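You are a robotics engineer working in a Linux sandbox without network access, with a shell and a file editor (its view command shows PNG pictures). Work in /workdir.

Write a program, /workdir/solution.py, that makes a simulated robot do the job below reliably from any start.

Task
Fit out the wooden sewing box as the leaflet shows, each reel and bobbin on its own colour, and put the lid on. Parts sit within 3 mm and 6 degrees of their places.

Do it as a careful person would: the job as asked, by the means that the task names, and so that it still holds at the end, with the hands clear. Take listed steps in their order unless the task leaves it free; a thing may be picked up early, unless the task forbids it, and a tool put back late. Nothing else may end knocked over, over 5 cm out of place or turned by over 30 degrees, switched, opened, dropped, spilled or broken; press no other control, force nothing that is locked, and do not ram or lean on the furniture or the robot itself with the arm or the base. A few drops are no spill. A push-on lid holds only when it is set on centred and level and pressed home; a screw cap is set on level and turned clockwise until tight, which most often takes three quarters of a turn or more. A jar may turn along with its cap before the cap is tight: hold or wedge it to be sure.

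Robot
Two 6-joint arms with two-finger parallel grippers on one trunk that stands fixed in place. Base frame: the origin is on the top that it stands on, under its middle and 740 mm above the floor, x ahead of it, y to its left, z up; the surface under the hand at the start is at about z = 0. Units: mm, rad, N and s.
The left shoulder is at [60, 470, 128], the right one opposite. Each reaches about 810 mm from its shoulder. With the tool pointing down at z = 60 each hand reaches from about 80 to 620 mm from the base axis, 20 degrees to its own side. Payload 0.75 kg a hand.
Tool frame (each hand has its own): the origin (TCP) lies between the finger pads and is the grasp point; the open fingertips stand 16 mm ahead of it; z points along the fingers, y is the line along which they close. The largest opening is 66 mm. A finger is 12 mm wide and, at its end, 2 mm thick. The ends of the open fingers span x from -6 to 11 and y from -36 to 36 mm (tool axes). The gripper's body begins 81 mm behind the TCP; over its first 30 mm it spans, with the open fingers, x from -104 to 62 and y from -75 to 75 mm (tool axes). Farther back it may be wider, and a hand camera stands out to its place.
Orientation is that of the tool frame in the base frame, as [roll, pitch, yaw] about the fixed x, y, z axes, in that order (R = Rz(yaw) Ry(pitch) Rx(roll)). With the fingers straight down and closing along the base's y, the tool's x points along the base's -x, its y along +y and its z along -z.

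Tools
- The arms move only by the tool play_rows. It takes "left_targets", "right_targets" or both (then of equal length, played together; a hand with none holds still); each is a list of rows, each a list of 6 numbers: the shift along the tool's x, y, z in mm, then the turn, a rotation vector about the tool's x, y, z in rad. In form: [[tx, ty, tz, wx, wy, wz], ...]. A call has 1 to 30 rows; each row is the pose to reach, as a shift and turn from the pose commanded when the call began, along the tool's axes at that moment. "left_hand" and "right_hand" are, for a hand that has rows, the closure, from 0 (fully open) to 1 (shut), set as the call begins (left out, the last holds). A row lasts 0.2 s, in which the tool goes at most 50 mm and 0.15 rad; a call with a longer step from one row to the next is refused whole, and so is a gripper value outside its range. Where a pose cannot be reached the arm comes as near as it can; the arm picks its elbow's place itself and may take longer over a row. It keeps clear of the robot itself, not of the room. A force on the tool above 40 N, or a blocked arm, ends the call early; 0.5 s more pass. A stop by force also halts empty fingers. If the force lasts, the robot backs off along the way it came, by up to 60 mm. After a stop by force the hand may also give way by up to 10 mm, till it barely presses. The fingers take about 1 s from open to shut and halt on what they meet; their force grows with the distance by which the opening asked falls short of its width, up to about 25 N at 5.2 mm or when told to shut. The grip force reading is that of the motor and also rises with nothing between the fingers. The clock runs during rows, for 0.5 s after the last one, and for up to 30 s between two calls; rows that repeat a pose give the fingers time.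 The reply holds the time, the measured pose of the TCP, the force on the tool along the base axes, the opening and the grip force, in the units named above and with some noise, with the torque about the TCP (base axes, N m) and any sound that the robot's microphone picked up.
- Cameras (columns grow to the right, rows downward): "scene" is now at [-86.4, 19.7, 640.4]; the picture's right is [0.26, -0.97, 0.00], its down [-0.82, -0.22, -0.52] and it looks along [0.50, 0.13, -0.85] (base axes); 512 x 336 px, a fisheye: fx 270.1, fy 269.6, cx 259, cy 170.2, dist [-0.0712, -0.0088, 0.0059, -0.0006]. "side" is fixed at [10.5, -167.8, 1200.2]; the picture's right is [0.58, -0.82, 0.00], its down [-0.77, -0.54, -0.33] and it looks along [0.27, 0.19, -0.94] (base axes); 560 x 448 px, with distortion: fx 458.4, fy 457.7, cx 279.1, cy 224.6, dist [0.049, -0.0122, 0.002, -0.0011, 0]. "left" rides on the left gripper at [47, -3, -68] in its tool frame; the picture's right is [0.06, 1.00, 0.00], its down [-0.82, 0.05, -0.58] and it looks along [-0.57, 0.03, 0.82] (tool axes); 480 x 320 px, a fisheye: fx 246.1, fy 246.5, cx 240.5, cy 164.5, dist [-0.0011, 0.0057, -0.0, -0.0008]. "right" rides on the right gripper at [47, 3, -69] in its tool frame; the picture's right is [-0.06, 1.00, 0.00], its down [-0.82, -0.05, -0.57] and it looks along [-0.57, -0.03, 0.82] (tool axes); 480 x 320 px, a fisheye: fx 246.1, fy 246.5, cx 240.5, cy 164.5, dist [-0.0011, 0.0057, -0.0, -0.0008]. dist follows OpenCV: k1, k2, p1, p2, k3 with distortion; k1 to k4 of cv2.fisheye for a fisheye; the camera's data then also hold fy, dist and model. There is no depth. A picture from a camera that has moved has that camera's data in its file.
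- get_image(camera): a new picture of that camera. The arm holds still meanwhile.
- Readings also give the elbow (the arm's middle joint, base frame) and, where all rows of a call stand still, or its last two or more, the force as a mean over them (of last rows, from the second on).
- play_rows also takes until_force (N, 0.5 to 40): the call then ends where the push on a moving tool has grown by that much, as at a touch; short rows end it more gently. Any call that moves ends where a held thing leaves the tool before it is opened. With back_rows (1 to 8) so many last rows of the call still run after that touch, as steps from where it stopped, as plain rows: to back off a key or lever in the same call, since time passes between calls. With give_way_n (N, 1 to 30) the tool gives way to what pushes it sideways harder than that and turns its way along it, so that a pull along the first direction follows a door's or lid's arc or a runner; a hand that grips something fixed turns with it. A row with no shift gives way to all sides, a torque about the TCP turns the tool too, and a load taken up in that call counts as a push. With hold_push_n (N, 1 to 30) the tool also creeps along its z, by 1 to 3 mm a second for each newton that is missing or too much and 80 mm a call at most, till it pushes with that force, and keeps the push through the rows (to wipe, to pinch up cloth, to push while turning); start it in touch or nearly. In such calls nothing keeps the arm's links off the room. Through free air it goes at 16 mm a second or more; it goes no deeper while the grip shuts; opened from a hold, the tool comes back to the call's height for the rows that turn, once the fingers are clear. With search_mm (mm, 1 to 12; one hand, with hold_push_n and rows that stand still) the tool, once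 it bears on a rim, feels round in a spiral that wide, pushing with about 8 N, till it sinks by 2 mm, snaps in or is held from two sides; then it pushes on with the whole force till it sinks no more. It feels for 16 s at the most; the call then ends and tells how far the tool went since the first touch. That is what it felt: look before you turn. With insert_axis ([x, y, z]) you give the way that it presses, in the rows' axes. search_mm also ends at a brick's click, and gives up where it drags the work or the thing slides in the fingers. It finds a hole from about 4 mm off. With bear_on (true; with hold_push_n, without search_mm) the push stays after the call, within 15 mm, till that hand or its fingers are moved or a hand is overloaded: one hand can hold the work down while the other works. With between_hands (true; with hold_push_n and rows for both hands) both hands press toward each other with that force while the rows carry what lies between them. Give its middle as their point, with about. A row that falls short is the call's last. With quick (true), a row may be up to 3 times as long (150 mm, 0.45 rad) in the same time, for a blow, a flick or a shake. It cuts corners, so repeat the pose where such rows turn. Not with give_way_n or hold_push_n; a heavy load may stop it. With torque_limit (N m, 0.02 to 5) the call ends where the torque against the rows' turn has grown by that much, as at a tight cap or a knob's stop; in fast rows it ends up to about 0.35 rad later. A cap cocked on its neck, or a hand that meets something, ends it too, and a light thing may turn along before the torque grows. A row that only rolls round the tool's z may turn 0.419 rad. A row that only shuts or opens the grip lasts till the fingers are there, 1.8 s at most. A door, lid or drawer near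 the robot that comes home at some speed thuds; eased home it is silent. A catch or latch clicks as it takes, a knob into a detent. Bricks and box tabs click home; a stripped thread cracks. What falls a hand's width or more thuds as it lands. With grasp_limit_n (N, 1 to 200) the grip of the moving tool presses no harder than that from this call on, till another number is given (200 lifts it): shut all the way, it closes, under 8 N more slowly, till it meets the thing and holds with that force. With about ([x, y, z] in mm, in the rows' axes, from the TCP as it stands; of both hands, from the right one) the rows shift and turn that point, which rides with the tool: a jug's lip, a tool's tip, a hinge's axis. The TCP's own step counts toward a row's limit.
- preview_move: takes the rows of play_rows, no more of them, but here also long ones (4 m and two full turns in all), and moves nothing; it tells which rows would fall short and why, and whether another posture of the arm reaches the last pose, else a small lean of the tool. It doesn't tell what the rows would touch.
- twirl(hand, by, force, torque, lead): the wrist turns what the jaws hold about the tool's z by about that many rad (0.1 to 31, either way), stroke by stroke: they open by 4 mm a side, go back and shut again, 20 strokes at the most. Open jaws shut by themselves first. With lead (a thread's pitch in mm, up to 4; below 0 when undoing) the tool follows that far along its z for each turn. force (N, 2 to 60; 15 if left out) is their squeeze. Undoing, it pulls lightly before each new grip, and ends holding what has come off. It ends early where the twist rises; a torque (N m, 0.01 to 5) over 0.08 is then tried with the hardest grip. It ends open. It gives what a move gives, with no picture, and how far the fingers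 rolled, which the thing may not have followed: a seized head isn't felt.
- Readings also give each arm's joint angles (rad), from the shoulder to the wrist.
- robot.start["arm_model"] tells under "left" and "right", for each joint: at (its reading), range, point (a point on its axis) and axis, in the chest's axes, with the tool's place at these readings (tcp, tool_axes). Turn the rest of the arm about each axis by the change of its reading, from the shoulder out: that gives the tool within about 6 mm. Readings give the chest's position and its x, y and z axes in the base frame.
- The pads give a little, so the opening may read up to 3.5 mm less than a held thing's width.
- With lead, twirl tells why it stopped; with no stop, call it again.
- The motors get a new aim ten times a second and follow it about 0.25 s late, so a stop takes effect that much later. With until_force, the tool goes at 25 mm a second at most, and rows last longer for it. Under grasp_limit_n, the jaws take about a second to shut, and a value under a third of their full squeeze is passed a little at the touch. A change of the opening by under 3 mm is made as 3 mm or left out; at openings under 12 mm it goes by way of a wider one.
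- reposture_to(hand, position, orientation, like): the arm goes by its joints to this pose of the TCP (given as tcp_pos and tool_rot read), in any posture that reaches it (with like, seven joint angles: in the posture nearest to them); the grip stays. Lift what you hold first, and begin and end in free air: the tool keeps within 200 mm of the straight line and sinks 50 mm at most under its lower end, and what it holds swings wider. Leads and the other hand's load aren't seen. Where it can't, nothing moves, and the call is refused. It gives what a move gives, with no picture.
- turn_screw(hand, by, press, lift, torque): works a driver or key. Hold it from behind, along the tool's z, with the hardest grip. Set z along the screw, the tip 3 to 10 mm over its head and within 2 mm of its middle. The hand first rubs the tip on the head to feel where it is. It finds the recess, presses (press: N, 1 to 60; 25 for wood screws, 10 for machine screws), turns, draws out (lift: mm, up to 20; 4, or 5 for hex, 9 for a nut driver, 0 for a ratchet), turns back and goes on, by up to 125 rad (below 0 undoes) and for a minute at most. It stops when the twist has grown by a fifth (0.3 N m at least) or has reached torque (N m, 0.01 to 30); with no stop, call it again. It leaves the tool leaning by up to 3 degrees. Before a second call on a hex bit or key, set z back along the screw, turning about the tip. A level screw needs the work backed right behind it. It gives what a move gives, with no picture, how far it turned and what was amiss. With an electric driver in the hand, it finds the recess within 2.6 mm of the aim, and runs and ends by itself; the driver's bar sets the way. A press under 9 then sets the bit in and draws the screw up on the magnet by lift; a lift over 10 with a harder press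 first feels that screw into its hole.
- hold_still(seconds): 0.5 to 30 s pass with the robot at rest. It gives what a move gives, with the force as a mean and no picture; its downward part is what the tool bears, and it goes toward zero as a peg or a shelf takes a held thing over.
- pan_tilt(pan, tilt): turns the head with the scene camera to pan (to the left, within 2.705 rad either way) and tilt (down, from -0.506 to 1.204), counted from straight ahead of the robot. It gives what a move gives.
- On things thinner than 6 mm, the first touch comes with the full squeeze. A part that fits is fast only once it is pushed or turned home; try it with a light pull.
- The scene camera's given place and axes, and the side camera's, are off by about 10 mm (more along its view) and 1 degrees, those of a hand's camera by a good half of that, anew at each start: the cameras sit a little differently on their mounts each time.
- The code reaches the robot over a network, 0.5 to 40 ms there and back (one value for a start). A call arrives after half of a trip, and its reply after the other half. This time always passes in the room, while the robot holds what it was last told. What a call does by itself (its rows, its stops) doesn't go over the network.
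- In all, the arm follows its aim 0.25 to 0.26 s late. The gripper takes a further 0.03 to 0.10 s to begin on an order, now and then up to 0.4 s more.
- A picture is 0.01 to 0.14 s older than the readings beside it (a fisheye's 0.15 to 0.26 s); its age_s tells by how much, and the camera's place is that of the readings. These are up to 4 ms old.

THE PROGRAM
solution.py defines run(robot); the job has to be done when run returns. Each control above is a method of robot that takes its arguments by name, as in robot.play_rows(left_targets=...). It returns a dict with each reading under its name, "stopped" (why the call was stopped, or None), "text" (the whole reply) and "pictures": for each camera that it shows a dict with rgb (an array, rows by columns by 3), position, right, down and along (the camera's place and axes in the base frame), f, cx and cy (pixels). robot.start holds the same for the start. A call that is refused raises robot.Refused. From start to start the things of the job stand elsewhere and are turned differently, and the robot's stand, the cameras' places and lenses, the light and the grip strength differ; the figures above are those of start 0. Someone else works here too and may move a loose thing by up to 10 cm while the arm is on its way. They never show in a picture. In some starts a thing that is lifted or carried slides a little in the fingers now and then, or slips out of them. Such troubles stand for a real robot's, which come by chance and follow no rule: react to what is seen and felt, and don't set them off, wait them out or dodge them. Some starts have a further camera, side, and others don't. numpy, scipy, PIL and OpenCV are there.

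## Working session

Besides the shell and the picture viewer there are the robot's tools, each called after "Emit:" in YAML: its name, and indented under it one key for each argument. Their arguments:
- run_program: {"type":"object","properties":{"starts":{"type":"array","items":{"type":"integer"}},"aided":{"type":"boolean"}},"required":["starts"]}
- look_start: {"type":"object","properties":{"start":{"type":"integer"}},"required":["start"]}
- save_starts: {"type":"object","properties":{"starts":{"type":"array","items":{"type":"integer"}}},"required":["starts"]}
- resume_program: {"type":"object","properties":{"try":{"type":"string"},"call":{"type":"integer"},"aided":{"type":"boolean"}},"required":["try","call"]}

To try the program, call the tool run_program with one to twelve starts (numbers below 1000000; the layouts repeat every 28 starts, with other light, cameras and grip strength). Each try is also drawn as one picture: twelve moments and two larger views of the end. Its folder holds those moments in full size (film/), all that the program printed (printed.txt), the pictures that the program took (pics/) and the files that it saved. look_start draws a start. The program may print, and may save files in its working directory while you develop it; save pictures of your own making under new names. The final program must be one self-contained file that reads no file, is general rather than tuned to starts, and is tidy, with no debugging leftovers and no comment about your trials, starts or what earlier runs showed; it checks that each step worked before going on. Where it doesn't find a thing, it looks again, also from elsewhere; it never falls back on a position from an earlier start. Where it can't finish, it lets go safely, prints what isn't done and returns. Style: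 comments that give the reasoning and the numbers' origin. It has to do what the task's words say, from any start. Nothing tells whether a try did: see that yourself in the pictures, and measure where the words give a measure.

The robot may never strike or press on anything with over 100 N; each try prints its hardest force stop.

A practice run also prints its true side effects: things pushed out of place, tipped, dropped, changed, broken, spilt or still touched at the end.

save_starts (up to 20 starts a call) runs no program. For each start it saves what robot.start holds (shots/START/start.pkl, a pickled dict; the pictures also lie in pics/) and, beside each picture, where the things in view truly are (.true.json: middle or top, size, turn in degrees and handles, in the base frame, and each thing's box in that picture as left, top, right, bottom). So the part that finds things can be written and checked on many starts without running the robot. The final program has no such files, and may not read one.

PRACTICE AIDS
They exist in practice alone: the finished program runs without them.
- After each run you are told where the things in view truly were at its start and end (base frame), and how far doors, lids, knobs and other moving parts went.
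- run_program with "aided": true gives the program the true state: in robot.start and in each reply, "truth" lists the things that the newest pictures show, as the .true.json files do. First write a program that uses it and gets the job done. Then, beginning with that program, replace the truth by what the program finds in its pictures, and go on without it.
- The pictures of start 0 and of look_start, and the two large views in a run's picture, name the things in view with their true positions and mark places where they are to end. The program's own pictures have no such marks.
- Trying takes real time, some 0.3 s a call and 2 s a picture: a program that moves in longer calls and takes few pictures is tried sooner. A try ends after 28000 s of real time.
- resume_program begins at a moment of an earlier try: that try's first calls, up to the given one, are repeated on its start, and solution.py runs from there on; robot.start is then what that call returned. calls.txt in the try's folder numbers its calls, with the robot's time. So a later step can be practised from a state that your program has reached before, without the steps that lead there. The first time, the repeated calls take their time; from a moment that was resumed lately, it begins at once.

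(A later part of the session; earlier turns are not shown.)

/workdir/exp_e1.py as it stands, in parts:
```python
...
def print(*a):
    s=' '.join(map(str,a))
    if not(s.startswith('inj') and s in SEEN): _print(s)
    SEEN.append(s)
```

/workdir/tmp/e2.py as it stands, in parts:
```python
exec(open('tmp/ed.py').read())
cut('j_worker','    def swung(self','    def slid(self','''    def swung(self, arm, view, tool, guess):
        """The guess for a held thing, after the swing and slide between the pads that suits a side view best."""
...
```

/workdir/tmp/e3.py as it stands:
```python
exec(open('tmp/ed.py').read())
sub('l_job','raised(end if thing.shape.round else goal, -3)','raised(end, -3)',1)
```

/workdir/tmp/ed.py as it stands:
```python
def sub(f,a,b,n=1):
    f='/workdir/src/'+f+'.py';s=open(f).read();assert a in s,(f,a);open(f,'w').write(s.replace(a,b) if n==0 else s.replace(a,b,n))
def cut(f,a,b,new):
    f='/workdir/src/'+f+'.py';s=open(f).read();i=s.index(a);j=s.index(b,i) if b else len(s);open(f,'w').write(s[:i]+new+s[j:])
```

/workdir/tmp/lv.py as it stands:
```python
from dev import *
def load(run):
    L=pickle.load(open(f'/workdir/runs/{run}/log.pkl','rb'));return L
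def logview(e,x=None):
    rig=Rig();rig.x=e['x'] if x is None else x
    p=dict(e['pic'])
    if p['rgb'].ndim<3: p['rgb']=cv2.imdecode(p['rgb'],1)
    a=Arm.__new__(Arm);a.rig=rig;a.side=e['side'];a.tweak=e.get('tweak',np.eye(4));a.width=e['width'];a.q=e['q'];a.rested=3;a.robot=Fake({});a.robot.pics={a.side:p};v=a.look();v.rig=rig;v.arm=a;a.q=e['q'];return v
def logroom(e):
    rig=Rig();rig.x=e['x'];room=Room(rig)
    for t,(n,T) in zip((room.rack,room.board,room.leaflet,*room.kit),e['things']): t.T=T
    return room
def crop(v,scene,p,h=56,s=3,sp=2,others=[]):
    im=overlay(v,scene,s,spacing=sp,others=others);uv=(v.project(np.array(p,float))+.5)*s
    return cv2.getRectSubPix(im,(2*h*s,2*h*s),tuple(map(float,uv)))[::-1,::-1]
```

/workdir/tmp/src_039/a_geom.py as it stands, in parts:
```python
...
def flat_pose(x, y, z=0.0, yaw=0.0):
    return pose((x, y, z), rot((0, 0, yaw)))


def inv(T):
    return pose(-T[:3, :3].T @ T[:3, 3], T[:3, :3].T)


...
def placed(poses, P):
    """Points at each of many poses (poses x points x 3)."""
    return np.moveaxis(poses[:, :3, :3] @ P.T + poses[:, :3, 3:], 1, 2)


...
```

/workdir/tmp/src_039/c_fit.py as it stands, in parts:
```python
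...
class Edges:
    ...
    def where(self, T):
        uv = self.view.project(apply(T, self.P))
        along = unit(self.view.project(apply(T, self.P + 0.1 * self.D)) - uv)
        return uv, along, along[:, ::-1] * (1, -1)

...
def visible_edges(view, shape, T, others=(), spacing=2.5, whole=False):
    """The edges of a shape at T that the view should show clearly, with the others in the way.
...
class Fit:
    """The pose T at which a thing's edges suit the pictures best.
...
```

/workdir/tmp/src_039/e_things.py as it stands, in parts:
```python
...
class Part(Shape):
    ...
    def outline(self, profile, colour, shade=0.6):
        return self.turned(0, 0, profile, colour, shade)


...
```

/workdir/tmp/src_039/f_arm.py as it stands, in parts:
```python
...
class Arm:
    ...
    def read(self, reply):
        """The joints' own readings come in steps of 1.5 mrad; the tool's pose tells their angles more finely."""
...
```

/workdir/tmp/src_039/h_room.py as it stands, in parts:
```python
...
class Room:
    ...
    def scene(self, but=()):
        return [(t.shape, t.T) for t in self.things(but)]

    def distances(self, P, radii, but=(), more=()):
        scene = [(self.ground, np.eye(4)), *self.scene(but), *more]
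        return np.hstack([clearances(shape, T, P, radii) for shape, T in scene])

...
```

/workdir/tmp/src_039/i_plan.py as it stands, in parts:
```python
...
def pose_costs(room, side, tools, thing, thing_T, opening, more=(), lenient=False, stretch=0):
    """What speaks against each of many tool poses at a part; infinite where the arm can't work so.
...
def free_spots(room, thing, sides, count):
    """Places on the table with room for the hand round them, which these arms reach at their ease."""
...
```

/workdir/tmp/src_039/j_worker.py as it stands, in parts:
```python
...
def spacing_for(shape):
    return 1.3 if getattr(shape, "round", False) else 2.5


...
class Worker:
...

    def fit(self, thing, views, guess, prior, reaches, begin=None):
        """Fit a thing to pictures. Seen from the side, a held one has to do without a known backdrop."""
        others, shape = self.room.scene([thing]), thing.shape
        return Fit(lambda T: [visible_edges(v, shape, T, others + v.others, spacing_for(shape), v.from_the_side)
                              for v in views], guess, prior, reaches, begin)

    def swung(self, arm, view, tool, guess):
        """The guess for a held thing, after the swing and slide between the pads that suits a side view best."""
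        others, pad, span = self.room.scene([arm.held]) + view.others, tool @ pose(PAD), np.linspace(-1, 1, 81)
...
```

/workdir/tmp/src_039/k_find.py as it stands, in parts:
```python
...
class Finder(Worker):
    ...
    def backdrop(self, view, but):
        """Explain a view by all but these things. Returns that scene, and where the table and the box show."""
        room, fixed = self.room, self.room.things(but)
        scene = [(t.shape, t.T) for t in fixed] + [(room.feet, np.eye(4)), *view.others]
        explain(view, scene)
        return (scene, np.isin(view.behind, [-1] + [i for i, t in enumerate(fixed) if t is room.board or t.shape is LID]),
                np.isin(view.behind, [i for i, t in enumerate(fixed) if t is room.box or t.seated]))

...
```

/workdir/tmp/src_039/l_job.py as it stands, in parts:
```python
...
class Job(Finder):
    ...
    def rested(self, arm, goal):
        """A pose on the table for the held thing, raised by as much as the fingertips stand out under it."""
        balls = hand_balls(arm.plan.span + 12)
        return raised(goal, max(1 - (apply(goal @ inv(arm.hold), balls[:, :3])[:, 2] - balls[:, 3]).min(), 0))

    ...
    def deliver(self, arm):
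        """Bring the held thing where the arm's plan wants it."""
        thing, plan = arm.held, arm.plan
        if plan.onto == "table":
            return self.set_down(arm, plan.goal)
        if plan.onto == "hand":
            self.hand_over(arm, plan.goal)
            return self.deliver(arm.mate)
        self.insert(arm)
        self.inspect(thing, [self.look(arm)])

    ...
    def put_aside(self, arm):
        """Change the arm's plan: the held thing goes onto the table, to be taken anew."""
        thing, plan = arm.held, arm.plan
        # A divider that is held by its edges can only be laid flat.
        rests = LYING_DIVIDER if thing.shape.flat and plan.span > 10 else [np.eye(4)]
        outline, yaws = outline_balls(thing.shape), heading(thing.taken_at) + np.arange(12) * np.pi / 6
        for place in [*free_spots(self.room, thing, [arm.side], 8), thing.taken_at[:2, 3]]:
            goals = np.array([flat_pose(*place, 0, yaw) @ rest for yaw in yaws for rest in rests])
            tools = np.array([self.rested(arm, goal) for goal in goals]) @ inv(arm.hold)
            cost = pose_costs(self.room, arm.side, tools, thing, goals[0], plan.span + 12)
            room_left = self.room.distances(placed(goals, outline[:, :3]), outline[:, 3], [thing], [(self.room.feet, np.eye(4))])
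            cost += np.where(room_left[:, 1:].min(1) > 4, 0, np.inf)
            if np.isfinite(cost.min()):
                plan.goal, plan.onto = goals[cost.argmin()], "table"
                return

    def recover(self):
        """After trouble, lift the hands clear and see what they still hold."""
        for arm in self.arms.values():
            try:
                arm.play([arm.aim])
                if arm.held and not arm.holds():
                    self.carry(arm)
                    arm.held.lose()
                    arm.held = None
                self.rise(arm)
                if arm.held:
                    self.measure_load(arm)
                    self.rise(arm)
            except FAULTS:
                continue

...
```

View /workdir/tmp/o.png

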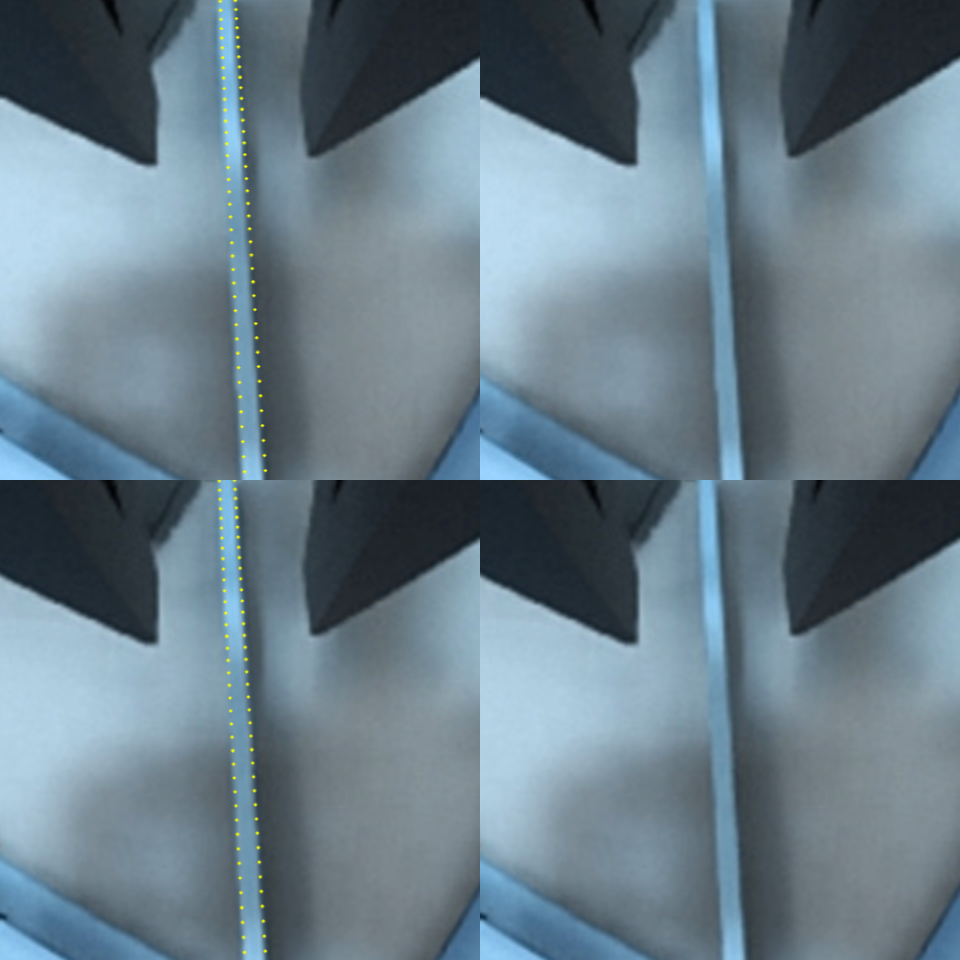

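```bash
cd /workdir; grep -n "fallen\|refit\|TROUBLE\|==\|spin\|load" runs/039_start107/notes.txt | cut -c1-170 | head -50; cat runs/039_start107/printed.txt | head -20
```

```text
81: 18 == long divider right seat 5.93 [ 332.6 -212.     8. ] 0.00
83: 19 refit long divider 122 0.75 [-0.1 -1.5  0.4]
84: 20 refit long divider 178 0.75 [-0.1  0.   0.9]
86: 20 TROUBLE Trouble('stopped in row 6 (right hand): the held thing left the tool; the commanded pose is now the measured one')
88: 24 fallen 0.85 (array([ 321.3, -216.4,    8.9]), (0.004753576748345129))
89: 24 == long divider right seat 5.85 [ 321.3 -216.4    8.9] 0.00
91: 25 refit long divider 182 0.72 [ 0.1 -0.5  0.1]
92: 26 refit long divider 148 0.76 [-0.1 -0.2  0.3]
94: 27 load 241 0.91 0.91 [ 0.3 -0.5 -0.   0.4  0.2  0.3] w 3.10
96: 27 spin 1.11 [1.1]
97: 28 load 235 0.73 0.73 [ 0.   0.   0.  -0.2  0.   0. ] w 3.10
99: 31 load 433 0.83 0.83 [-0.4  0.   0.9 -0.2  0.1  0. ] w 3.10
101: 33 load 479 0.70 0.70 [ 0.5 -0.1  0.4  0.   0.7  0. ] w 3.10
104: 35 load 412 0.74 0.74 [-0.8  0.1 -0.9 -0.1 -1.1 -0. ] w 3.10
106: 37 load 477 0.69 0.69 [ 0.6 -0.   0.8  0.1  1.   0. ] w 3.10
109: 39 load 392 0.75 0.75 [-0.6  0.1 -0.8 -0.1 -1.  -0.1] w 3.10
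111: 41 load 394 0.76 0.76 [-0.  -0.1  0.1 -0.   0.1  0.1] w 3.10
114: 43 load 277 0.87 0.87 [ 0.1  0.1  0.2 -0.3 -0.   0. ] w 3.10
121: 45 == short divider right hand 9.44 [ 312.9 -151.1    8. ] 0.00
125: 46 refit short divider 54 0.91 [0.8 0.2 0.2]
126: 47 refit short divider 75 0.79 [0.1 0.4 0.2]
128: 48 load 92 0.27 0.27 [-0.3  0.   0.   0.1  0.1  0.1] w 3.10
130: 49 load 117 0.91 0.91 [-0.2 -0.  -0.1 -0.   0.1 -0.1] w 3.10
131: 50 refit short divider 68 0.99 [-0.1 -1.3 -0.5]
132: 51 refit short divider 67 0.97 [ 0.1  0.9 -0. ]
134: 52 load 49 0.86 0.86 [-0.4  0.2 -0.9  0.2 -0.2  0.2] w 3.10
135: 52 TROUBLE Trouble('inj short divider')
136: 53 load 49 0.88 0.88 [-0.   0.1 -0.1 -0.1 -0.  -0. ] w 3.10
137: 53 TROUBLE Trouble('inj short divider')
138: 54 load 49 0.84 0.84 [-0.   0.1 -0.1 -0.1 -0.   0. ] w 3.10
139: 54 TROUBLE Trouble('inj short divider')
140: 55 load 50 0.88 0.88 [-0.   0.1 -0.1 -0.1 -0.   0. ] w 3.10
141: 55 TROUBLE Trouble('inj short divider')
142: 56 load 50 0.90 0.90 [-0.   0.1 -0.1 -0.1 -0.   0. ] w 3.10
143: 56 spin 0.02 [0.]
144: 57 load 43 0.86 0.86 [ 0.   0.1 -0.  -0.1  0.  -0. ] w 3.10
145: 58 == short divider left seat 2.01 [380. 120.   0.] 0.00
146: 59 refit short divider 99 0.25 [ 5.2  2.7 -0. ]
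148: 63 fallen 0.98 (array([390.3, 118.7,   0.9]), (1.5160614168742328))
149: 63 TROUBLE Trouble('no hand can get at the short divider')
150: 63 TROUBLE Trouble('no hand can get at the short divider')
151: 63 TROUBLE Trouble('no hand can get at the short divider')
152: 63 TROUBLE Trouble('no hand can get at the short divider')
stopped in row 6 (right hand): the held thing left the tool; the commanded pose is now the measured one
inj short divider
no hand can get at the short divider
no hand can get at the short divider
no hand can get at the short divider
no hand can get at the short divider
Not done: short divider, short divider, yellow reel, green reel, blue reel, red reel, yellow bobbin, green bobbin, blue bobbin, red bobbin, tape measure, needle case, thimble, pincushion, lid
cpu 45 pictures 63
```

```bash
cd /workdir; cat > tmp/u2.py <<'E'
exec(open('tmp/lv.py').read())
L=load('039_start107')['log']
print(len(L))
ims=[]
for i in (57,58,59,61):
    e=L[i];v=logview(e);room=logroom(L[i])
    ims.append(cv2.resize(np.ascontiguousarray(e['pic']['rgb'] if e['pic']['rgb'].ndim==3 else cv2.imdecode(e['pic']['rgb'],1))[::-1,::-1,::-1],None,fx=1.3,fy=1.3))
cv2.imwrite('tmp/o.png',np.vstack([np.hstack(ims[:2]),np.hstack(ims[2:])]))
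for t in L[-1]['truth']: print(t['name'],t['centre'],t.get('yaw'),t.get('tilt'))
E
./py tmp/u2.py
```

```text
63
wooden sewing box [217.0, 45.0, 34.0] -91.0 0
long divider [218.0, 46.0, 32.0] 89.0 0
short divider [320.0, -188.0, 30.0] 17.0 0
short divider [368.0, 117.0, 2.0] 84.0 90
red cotton reel [436.0, 169.0, 22.0] -74.0 0
red plastic bobbin [354.0, 265.0, 21.0] -90.0 0
blue cotton reel [292.0, 208.0, 14.0] 180.0 90
blue plastic bobbin [354.0, 445.0, 21.0] -90.0 0
green cotton reel [406.0, 355.0, 30.0] -1.0 0
green plastic bobbin [354.0, 385.0, 21.0] -90.0 0
yellow cotton reel [313.0, 397.0, 30.0] -175.0 0
yellow plastic bobbin [354.0, 325.0, 21.0] -90.0 0
pincushion [117.0, 296.0, 18.0] -158.0 0
round tape measure [343.0, 550.0, 11.0] -178.0 0
silver thimble [214.0, 439.0, 11.0] -144.0 0
needle case [334.0, 169.0, 25.0] 78.0 0
```

View /workdir/tmp/o.png

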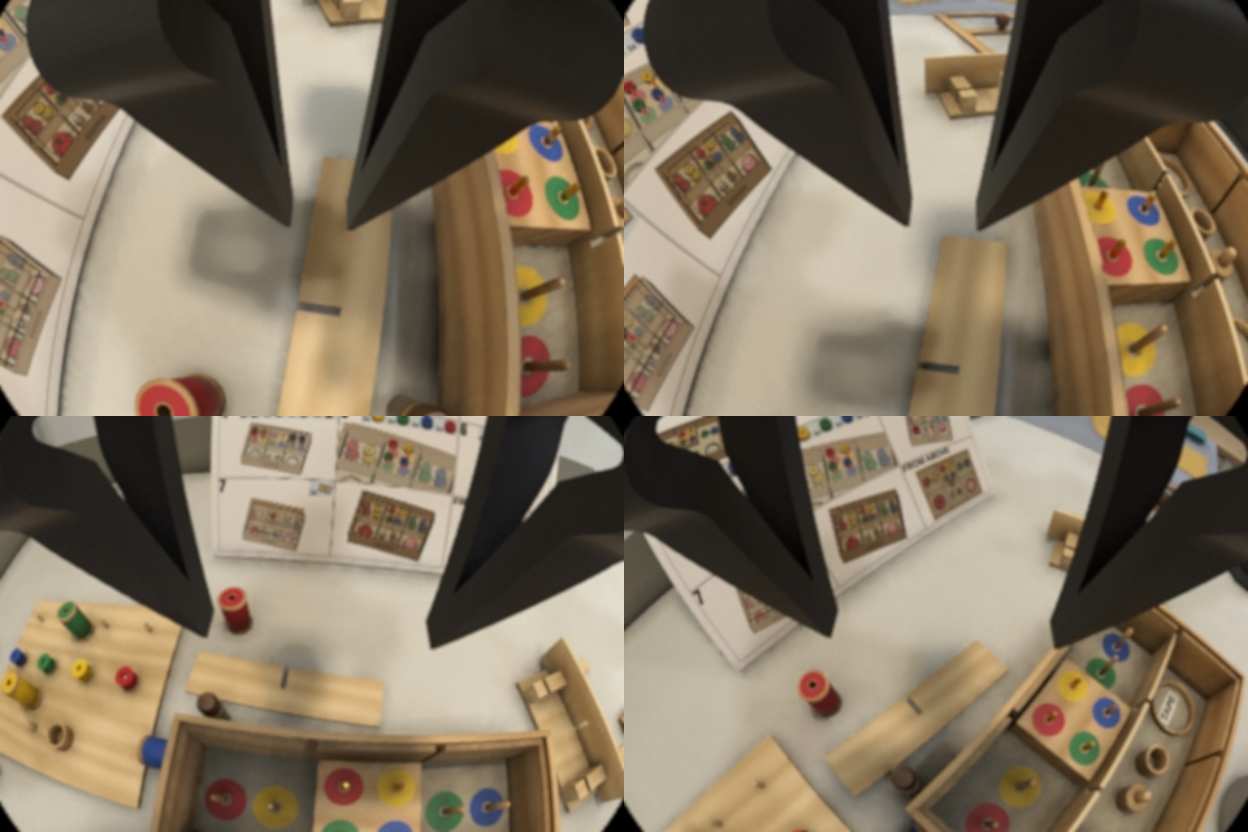

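```bash
cd /workdir; cat > tmp/e1.py <<'E'
exec(open('tmp/ed.py').read())
cut('l_job','        for place in [*free_spots(self.room, thing, [arm.side], 8)','    def recover(self)','''        places = [*free_spots(self.room, thing, [arm.side], 8), thing.taken_at[:2, 3]]
        # On its edge a divider may fall to either side, and then needs room for the fingers beside it.
        for spare, place in itertools.product((75, 55, 4) if thing.shape.flat else (4,), places):
            goals = np.array([flat_pose(*place, 0, yaw) @ rest for yaw in yaws for rest in rests])
            tools = np.array([self.rested(arm, goal) for goal in goals]) @ inv(arm.hold)
            cost = pose_costs(self.room, arm.side, tools, thing, goals[0], plan.span + 12)
            room_left = self.room.distances(placed(goals, outline[:, :3]), outline[:, 3] + spare, [thing], feet)
            cost += np.where(room_left[:, 1:].min(1) > 0, 0, np.inf)
            if np.isfinite(cost.min()):
                plan.goal, plan.onto = goals[cost.argmin()], "table"
                return

''')
sub('l_job','''        thing, plan = arm.held, arm.plan
        # A divider that is held''','''        thing, plan, feet = arm.held, arm.plan, [(self.room.feet, np.eye(4))]
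        # A divider that is held''')
sub('j_worker','''    def fit(self, thing, views, guess, prior, reaches, begin=None):
        """Fit a thing to pictures. Seen from the side, a held one has to do without a known backdrop."""
        others, shape = self.room.scene([thing]), thing.shape
        return Fit(lambda T: [visible_edges(v, shape, T, others + v.others, spacing_for(shape), v.from_the_side)
''','''    def fit(self, thing, views, guess, prior, reaches, begin=None):
        """Fit a thing to pictures. Seen from the side, a held one has to do without a known backdrop.

        So has a divider on the bare table, which may be lighter than the wood or, in its shadow, darker."""
        others, shape = self.room.scene([thing]), thing.shape
        bare = shape.flat and guess[2, 3] < 4
        return Fit(lambda T: [visible_edges(v, shape, T, others + v.others, spacing_for(shape), bare or v.from_the_side)
''')
E
./py tmp/e1.py; grep -n "== lid" -A90 runs/039_start113/notes.txt | cut -c1-150 | grep -v "load\|box" | head -70
```

```text
557:233 == lid right seat 1.84 [ 445.7 -345.6    0. ] 0.00
558-234 refit lid 400 0.95 [-1.1 -0.3  1. ]
559-235 refit lid 371 0.92 [0.2 0.2 0.1]
560-235 grasp [ 0.8 -0.8 -0.4] 26.80
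562-236 TROUBLE Trouble('inj lid')
564-237 TROUBLE Trouble('inj lid')
566-238 TROUBLE Trouble('inj lid')
568-239 TROUBLE Trouble('inj lid')
570-240 spin 1.62 [1.6]
572-242 large lid 40 0.61 0.62 256 0.98 [0.3 3.3]
573:242 == lid right seat 1.96 [ 140.3 -156.7    0. ] 0.00
574-243 large lid 40 0.57 0.60 237 1.00 [ 0.2 -0.3]
575-243 refit lid 392 1.00 [-0.  -0.   0.7]
576-244 refit lid 355 0.96 [ 0.  -0.4 -0.2]
577-244 grasp [-0.2  0.6 -0.5] 26.80
579-245 spin 0.19 [0.2]
581-247 helper 0.54
583-249 arrive [(284, (0.4)), (464, (0.53))]
585-251 off [-0.4 -2.2 15. ] [-0.4 -0.4 -0. ] [ 4.8  7.9 -1.2]
586-251 over 16.42
588-253 off [0.2 0.1 6.4] [ 0.3  0.5 -0.3] [-0.4 -2.4 -2.2]
590-255 off [ 1.1  0.  15.3] [ 0.1 -0.2  0. ] [ 6.1  9.1 -1.2]
591-255 over 16.02
593-257 off [-1. -0.  9.] [0.2 0.7 0. ] [-1.7 -1.   0. ]
595-259 off [ 1.3 -0.4 17.4] [-0.1  0.2 -0.2] [ 5.5 10.  -0.5]
596-259 over 18.16
598-261 off [0.6 0.8 6.6] [ 0.   0.1 -0.3] [-1.3 -4.3  1.3]
600-263 off [ 2.7  0.1 12.7] [-0.2 -0.4 -0.2] [ 4.9  8.8 -2.8]
601-263 over 13.91
603-265 off [-1.6  0.9 12.6] [0.7 1.1 0.5] [1.7 2.9 0.2]
605-267 off [ 1.2  0.6 15.3] [-0.  -0.4 -0.9] [1.  1.4 0.8]
606-267 over 16.27
608-269 off [ 1.  -0.7  4.6] [-1.4 -0.4 -0.5] [1.8 3.8 4.3]
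610-271 off [ 1.6  1.4 11.5] [0.  1.2 0.3] [ 5.2 10.  -0.9]
611-271 over 14.29
613-273 off [-1.4  1.9 17.2] [0.4 1.1 0.2] [-2.5 -4.9 -1.1]
615-275 off [ 1.8 -0.5 15.1] [-0.2 -0.1 -0.2] [1.5 1.3 1.8]
616-275 over 15.59
618-277 off [1.2 0.9 4.4] [1.3 0.1 0.3] [ 0.4 -1.   4.7]
620-279 off [-0.6  0.7 15.8] [ 1.3  5.3 -0.2] [-2.6 -3.1  0. ]
621-279 over 30.24
623-281 off [-0.2 -0.2  3.9] [-0.2  1.2 -0.2] [-1.2 -0.9  3.1]
625-283 off [-0.2 -0.6 18. ] [0.  0.3 0. ] [4.4 8.9 0. ]
626-283 over 18.84
628-285 off [ 0.6 -0.5  5.7] [0.3 0.5 0. ] [3.3 3.  0.8]
630-287 off [ 2.1 -0.  11.2] [-0.1  0.4 -0.1] [ 6.8 13.7 -0.9]
631-287 over 12.32
633-289 off [-0.4 -0.3 10. ] [0.7 0.9 0. ] [1.9 2.9 0.3]
634-289 TROUBLE Trouble('the lid would not go in')
636-290 spin 2.16 [2.2]
638-292 helper 0.59
640-294 arrive [(297, (0.39)), (459, (0.62))]
642-296 off [ 1.4 -0.3 13. ] [-0.1 -0.4 -0.1] [ 6.8 12.1  0.3]
643-296 over 14.21
645-298 off [ 1.1 -0.3  3.2] [0.1 0.1 0. ] [ 3.6  7.8 -0.3]
646-298 off [ 1.1 -0.3  3.2] [0.1 0.1 0. ] [ 3.6  7.8 -0.3]
648-300 off [-0.5  0.4  2.2] [ 0.2  0.1 -0. ] [3.5 4.5 1.5]
649-300 attempts 1
650-301 sits lid 1 242 0.75 0.72 0.78 1.50 0.32
651-301 there True
652-303 sits lid 1 235 0.73 0.72 1.14 1.10 0.17
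653-303 there True
```

```bash
cd /workdir; cat tmp/t10.py; for r in 036 037 038 039; do for d in runs/${r}_*; do awk '/== lid/{f=1;n=0} f&&/ over /{n++} END{if(f)printf "%d ", n}' $d/notes.txt; done; echo; done; grep -n "def lid_shape" -A14 src/e_things.py
```

```text
import glob,re,collections
st=collections.defaultdict(list)
for f in sorted(glob.glob('/workdir/runs/037*/notes.txt')):
    cur=None
    for l in open(f):
        m=re.match(r'\s*\d+ == (.*?) (left|right) ',l)
        if m: cur=m.group(1)
        m=re.match(r'\s*\d+ attempts (\d+)',l)
        if m: st[cur.split()[-1] if 'div' not in cur else cur].append(int(m.group(1)))
        if 'TROUBLE' in l: print(f.split('/')[-2],cur,l.strip()[:100])
for k,v in st.items(): print(k,len(v),sorted(collections.Counter(v).items()))
5 2 2 3 4 11 1 3 2 2 0 
5 2 3 18 1 2 2 4 2 1 1 4 
5 3 1 2 1 2 5 6 1 2 
11 2 2 1 3 1 
153:def lid_shape():
154-    colour = (200, 150, 90)
155-    s = Part(28, 36, colour, [(0, 26)], gate=5.6, free=4.1, drop=0, half_length=134)
156-    for k in (-1, 1):
157-        s.block((-134, 134), sorted((k * 69.9, k * 89.8)), (0, 7), colour, 0.5)
158-        s.block(sorted((k * 114, k * 134)), (-69.9, 69.9), (0, 7), colour, 0.5)
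159-    s.block((-11, 11), (-69.9, 69.9), (0, 7), colour, 0.5).solid((-134, 134), (-90, 90), (0, 7)).post(0, 0, (0, 37), 14)
160-    return s.outline([(7, 7), (7, 13.2), (12.4, 19), (14.1, 24), (13.9, 29), (11.2, 34.2), (0, 36)], (75, 45, 28), 0.8)
161-
162-
163-BOX, RACK, BOARD, LEAFLET, LID = box_shape(), rack_shape(), board_shape(), leaflet_shape(), lid_shape()
164-LONG_DIVIDER, SHORT_DIVIDER = divider_shape(133.8, (-44, 44), True), divider_shape(89.8, (0,), False)
165-LYING_DIVIDER = [pose((0, 22 * k, 2), rot((k * np.pi / 2, 0, 0))) for k in (1, -1)]
166-LEAFLET_LEAN = pose(R=rot((0, 0, -np.pi / 2)) @ rot((60 * DEG, 0, 0)))
167-
```

```bash
cd /workdir; cat mkfinal head.txt; cat src/a_geom.py src/g_box.py src/d_chain.py
```

```text
#!/bin/bash
cd /workdir; cat head.txt src/[a-y]_*.py | grep -v '^\s*note(\|^\s*TAG\[0\] = ' > final.py
python -m py_compile final.py && python -m pyflakes final.py; wc -l final.py; awk 'length>125' final.py | wc -l
"""Fit out the sewing box in the leaflet's order, and put its lid on.

Every thing is known as a small drawing in three dimensions, which is searched for in the pictures and
then fitted to their edges. The readings misplace a hand by some mm and degrees, far more than the
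slots and pegs allow, so the box itself serves as the gauge: each picture of it corrects the arm.
For each thing the program
  1. plans a grasp that clears all else, both where the thing is and at its seat (by way of the table
     or the other hand if there is none),
  2. looks again on the way down, since things get moved, and checks the fingers' opening,
  3. measures how the thing sits in the fingers, since it may slide there,
  4. lowers it in strides of 1 mm, and tries again if it is held up,
  5. looks whether it sits, and takes it anew if it doesn't.
Units are mm and rad; poses are in the base frame unless said otherwise.
"""
import contextlib
import copy
import itertools

import cv2
import numpy as np
from scipy.optimize import least_squares
from scipy.spatial.transform import Rotation

# ----------------------------------------------------------------------------------------------
# Poses (4 x 4 matrices, mm and rad) and cameras
# ----------------------------------------------------------------------------------------------
UP = np.array([0.0, 0.0, 1.0])
DEG = np.pi / 180
norm = np.linalg.norm


def unit(v):
    return v / np.maximum(norm(v, axis=-1, keepdims=True), 1e-12)


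def wrap(angle, period=2 * np.pi):
    return (angle + period / 2) % period - period / 2


def rot(w):
    return cv2.Rodrigues(np.array(w, float))[0]


def rotvec(R):
    return Rotation.from_matrix(R[:3, :3]).as_rotvec()


def pose(p=(0, 0, 0), R=None):
    T = np.eye(4)
    T[:3, 3] = p
    if R is not None:
        T[:3, :3] = R
    return T


def flat_pose(x, y, z=0.0, yaw=0.0):
    return pose((x, y, z), rot((0, 0, yaw)))


def inv(T):
    return pose(-T[:3, :3].T @ T[:3, 3], T[:3, :3].T)


def apply(T, P):
    return np.asarray(P, float) @ T[:3, :3].T + T[:3, 3]


def placed(poses, P):
    """Points at each of many poses (poses x points x 3)."""
    return np.moveaxis(poses[:, :3, :3] @ P.T + poses[:, :3, 3:], 1, 2)


def step(T, d):
    """T shifted by d[:3] and turned by d[3:] about its own origin, along the outer axes."""
    return pose(T[:3, 3] + d[:3], rot(d[3:]) @ T[:3, :3])


def gap(A, B):
    """The d for which step(B, d) is A."""
    return np.r_[A[:3, 3] - B[:3, 3], rotvec(A[:3, :3] @ B[:3, :3].T)]


def shifted(T, v):
    return pose(T[:3, 3] + v, T[:3, :3])


def raised(T, dz):
    return shifted(T, UP * dz)


def heading(T):
    return np.arctan2(T[1, 0], T[0, 0])


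def lean(T):
    return np.arccos(np.clip(T[2, 2], -1, 1))


def skew(v):
    return np.array([[0, -v[2], v[1]], [v[2], 0, -v[0]], [-v[1], v[0], 0]])


class View:
    """One picture of a fisheye camera, with the best knowledge T of where the camera was."""

    def __init__(self, picture):
        self.rgb = np.asarray(picture["rgb"])
        self.h, self.w = self.rgb.shape[:2]
        self.focal = np.array([picture["f"], picture["fy"]], float)
        self.f = self.focal[0]
        self.centre = np.array([picture["cx"], picture["cy"]], float)
        self.dist = np.array(picture["dist"], float)
        u, _, vt = np.linalg.svd(np.stack([picture[k] for k in ("right", "down", "along")], 1))
        self.T = pose(picture["position"], u @ vt)
        self.box_seen, self.sharp, self.from_the_side = None, None, False
        self.smooth = cv2.GaussianBlur(self.rgb.astype(np.float32), (0, 0), 0.6)
        # The lens's image circle ends about 1.1 rad off the axis.
        rows, cols = np.mgrid[:self.h, :self.w]
        self.free = np.hypot(cols - self.centre[0], rows - self.centre[1]) < 1.07 * self.bend(1.07) * self.f

    def bend(self, angle):
        a2, k = angle * angle, self.dist
        return 1 + a2 * (k[0] + a2 * (k[1] + a2 * (k[2] + a2 * k[3])))

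    def pixels(self, Q):
        """Pixels of points given in the camera's own axes."""
        r = np.maximum(np.hypot(Q[..., 0], Q[..., 1]), 1e-9)
        angle = np.minimum(np.arctan2(r, Q[..., 2]), 1.5)
        return Q[..., :2] * (angle * self.bend(angle) / r)[..., None] * self.focal + self.centre

    def project(self, P):
        return self.pixels(apply(inv(self.T), P))

    def rays(self, uv):
        """Unit rays of pixels, in the camera's own axes."""
        xy = (np.asarray(uv, float) - self.centre) / self.focal
        r = np.maximum(norm(xy, axis=-1), 1e-9)
        angle = r
        for _ in range(6):
            angle = r / self.bend(angle)
        return np.concatenate([xy * (np.sin(angle) / r)[..., None], np.cos(angle)[..., None]], -1)

    def on_level(self, uv, z):
        """Where the rays of pixels meet the level z."""
        d = self.rays(uv) @ self.T[:3, :3].T
        return self.T[:3, 3] + d * ((z - self.T[2, 3]) / np.minimum(d[..., 2:], -1e-3))

    def sees(self, uv, margin=2):
        """Which pixels lie in the picture and are not hidden by the robot."""
        col, row = np.round(uv[..., 0]).astype(int), np.round(uv[..., 1]).astype(int)
        inside = (col >= margin) & (col < self.w - margin) & (row >= margin) & (row < self.h - margin)
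        return inside & self.free[np.clip(row, 0, self.h - 1), np.clip(col, 0, self.w - 1)]

    def sample(self, uv, image=None):
        """Values of the picture at pixels (an array of at most 32000 x 32000 x 2)."""
        image = self.smooth if image is None else image
        uv = uv.astype(np.float32)
        if uv.ndim == 2:
            return self.sample(uv[None], image)[0]
        return cv2.remap(image, uv[..., 0], uv[..., 1], cv2.INTER_LINEAR, borderMode=cv2.BORDER_REPLICATE)


def see_box(rig, arm, view, others=(), slide=0, least=0.55):
    """Fit the box to a hand camera's picture and calibrate by it.

    Returns the fit, or None if less than the given share of the box's edges is found."""
    view.T, guess = rig.camera(arm.side, view.q), rig.box()
    seen = inv(view.T) @ guess

    def misfit(x):
        return gap(rig.camera(arm.side, view.q, x) @ seen, rig.box(x))

    # What the calibration can't explain: 0.3 mm and 1 mrad at the camera.
    lever = np.eye(6)
    lever[:3, 3:] = -skew(guess[:3, 3] - view.T[:3, 3])
    play = lever @ np.linalg.inv(information(0.3, 0.001)) @ lever.T
    J = rig.slope(misfit, rig.x)[1]
    prior = np.linalg.inv(J @ rig.P @ J.T + play + np.linalg.inv(information((3, 3, 0.1), (1e-4, 1e-4, 0.02))))
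    fit = Fit(lambda T: [visible_edges(view, BOX, T, others)], guess, prior, (4, 2))
    if slide or fit.count > 150 and fit.share < 0.62:
        # In a posture that the calibration hasn't met, the box may show some 15 px off.
        edges, turns = visible_edges(view, BOX, guess, others, 5), np.arange(-5, 6) * 0.015 if slide else (-0.015, 0, 0.015)
        if len(edges) > 50:
            fit = max(fit, Fit(lambda T: [visible_edges(view, BOX, T, others)], guess, prior, (10, 6, 3, 2),
                               edges.slid(guess, slide or 16, turns)), key=lambda f: f.share)
    if fit.count < 150 or fit.share < least:
        return None
    seen, noise = inv(view.T) @ fit.T, np.linalg.inv(fit.info + information(50, 0.2)) + play
    rig.loosen_box(0.1)
    fit.surprise = rig.surprise(misfit, noise)
    if fit.surprise > 25:
        rig.loosen_box(10)
    rig.learn(misfit, noise)
    view.box_seen = seen
    anchor(rig, arm, view)
    return fit


def anchor(rig, arm, view):
    """Near the box, the picture tells better where the hand is than the calibration does."""
    if view.box_seen is not None:
        view.T = rig.box() @ inv(view.box_seen)
        arm.tweak = view.T @ inv(rig.camera(arm.side, view.q))


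# ----------------------------------------------------------------------------------------------
# The arms' geometry (from robot.start["arm_model"] and the task's figures)
# ----------------------------------------------------------------------------------------------
SHOULDER = {"left": np.array([60.0, 470.0, 128.0]), "right": np.array([60.0, -470.0, 128.0])}
ELBOW_OUT, UPPER_ARM, FOREARM, HAND = 59.5, 300.0, 300.0, 199.8
# Of the seven readings the third is idle, and the left arm counts its turns about z the other way.
JOINTS = [0, 1, 3, 4, 5, 6]
SENSE = {"left": np.array([-1, 1, 1, -1, 1, -1]), "right": np.ones(6)}
# The joints' ranges, less a margin for the lead that the aim needs. Past 1.34 rad toward the
# middle the robot holds its waist back for its own safety; the elbow and the wrist stay bent.
RANGE = {"left": np.array([[-1.32, -1.73, 0.36, -2.97, 0.2, -2.97], [1.2, 1.14, 3.0, 2.97, 2.14, 2.97]]),
         "right": np.array([[-1.2, -1.73, 0.36, -2.97, 0.2, -2.97], [1.32, 1.14, 3.0, 2.97, 2.14, 2.97]])}
CAMERA = {"left": pose((47, -3, -68.85), rot((-0.4903, -0.4616, 1.4586))),
          "right": pose((47, 2.9, -68.5), rot((-0.4689, -0.4979, 1.5734)))}


def chain(side, q):
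    """The tool's pose, and a point on each joint's axis with that axis."""
    R, p, points, axes = np.eye(3), SHOULDER[side], [], []
    links = ((0, 0, 0), (ELBOW_OUT, 0, UPPER_ARM), (0, 0, FOREARM), (0, 0, 0), (0, 0, 0), (0, 0, HAND))
    for angle, k, link in zip(q, (2, 1, 1, 2, 1, 2), links):
        points.append(p)
        axes.append(R[:, k])
        R = R @ rot(np.eye(3)[k] * angle)
        p = p + R @ link
    return pose(p, R), np.array(points), np.array(axes)


def jacobian(side, q, point):
    """How a point that rides with the tool shifts, and the tool turns, with each joint."""
    _, points, axes = chain(side, q)
    return np.c_[np.cross(axes, point - points), axes].T


def joints_for(side, T):
    """The elbow-up joint angles for one or many tool poses; NaN where the wrist is out of reach."""
    wrist = T[..., :3, 3] - HAND * T[..., :3, 2] - SHOULDER[side]
    out, high, upper = np.hypot(wrist[..., 0], wrist[..., 1]), wrist[..., 2], np.hypot(ELBOW_OUT, UPPER_ARM)
    cos = (out ** 2 + high ** 2 - upper ** 2 - FOREARM ** 2) / (2 * upper * FOREARM)
    bend, crook = np.arccos(np.where(np.abs(cos) < 1, cos, np.nan)), np.arctan2(ELBOW_OUT, UPPER_ARM)
    waist = np.arctan2(wrist[..., 1], wrist[..., 0])
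    shoulder = np.arctan2(out, high) - np.arctan2(FOREARM * np.sin(bend), upper + FOREARM * np.cos(bend)) - crook
    c, s = np.cos(waist)[..., None], np.sin(waist)[..., None]
    x, y, z = c * T[..., 0, :3] + s * T[..., 1, :3], c * T[..., 1, :3] - s * T[..., 0, :3], T[..., 2, :3]
    c, s = np.cos(shoulder + bend + crook)[..., None], np.sin(shoulder + bend + crook)[..., None]
    x, z = c * x - s * z, s * x + c * z
    return np.stack([waist, shoulder, bend + crook, np.arctan2(y[..., 2], x[..., 2]),
                     np.arccos(np.clip(z[..., 2], -1, 1)), np.arctan2(z[..., 1], -z[..., 0])], -1)


def slack(side, q):
    """How far the joints are from the nearest end of a range; below zero where they are past it."""
    return np.nan_to_num(np.minimum(q - RANGE[side][0], RANGE[side][1] - q).min(-1), nan=-1.0)


def pointing(yaw=0.0, tilt=0.0):
    """The tool's axes: the hand camera looks toward yaw, and the fingers swing that way by tilt."""
    return rot((0, 0, yaw)) @ rot((0, np.pi - tilt, 0))
```

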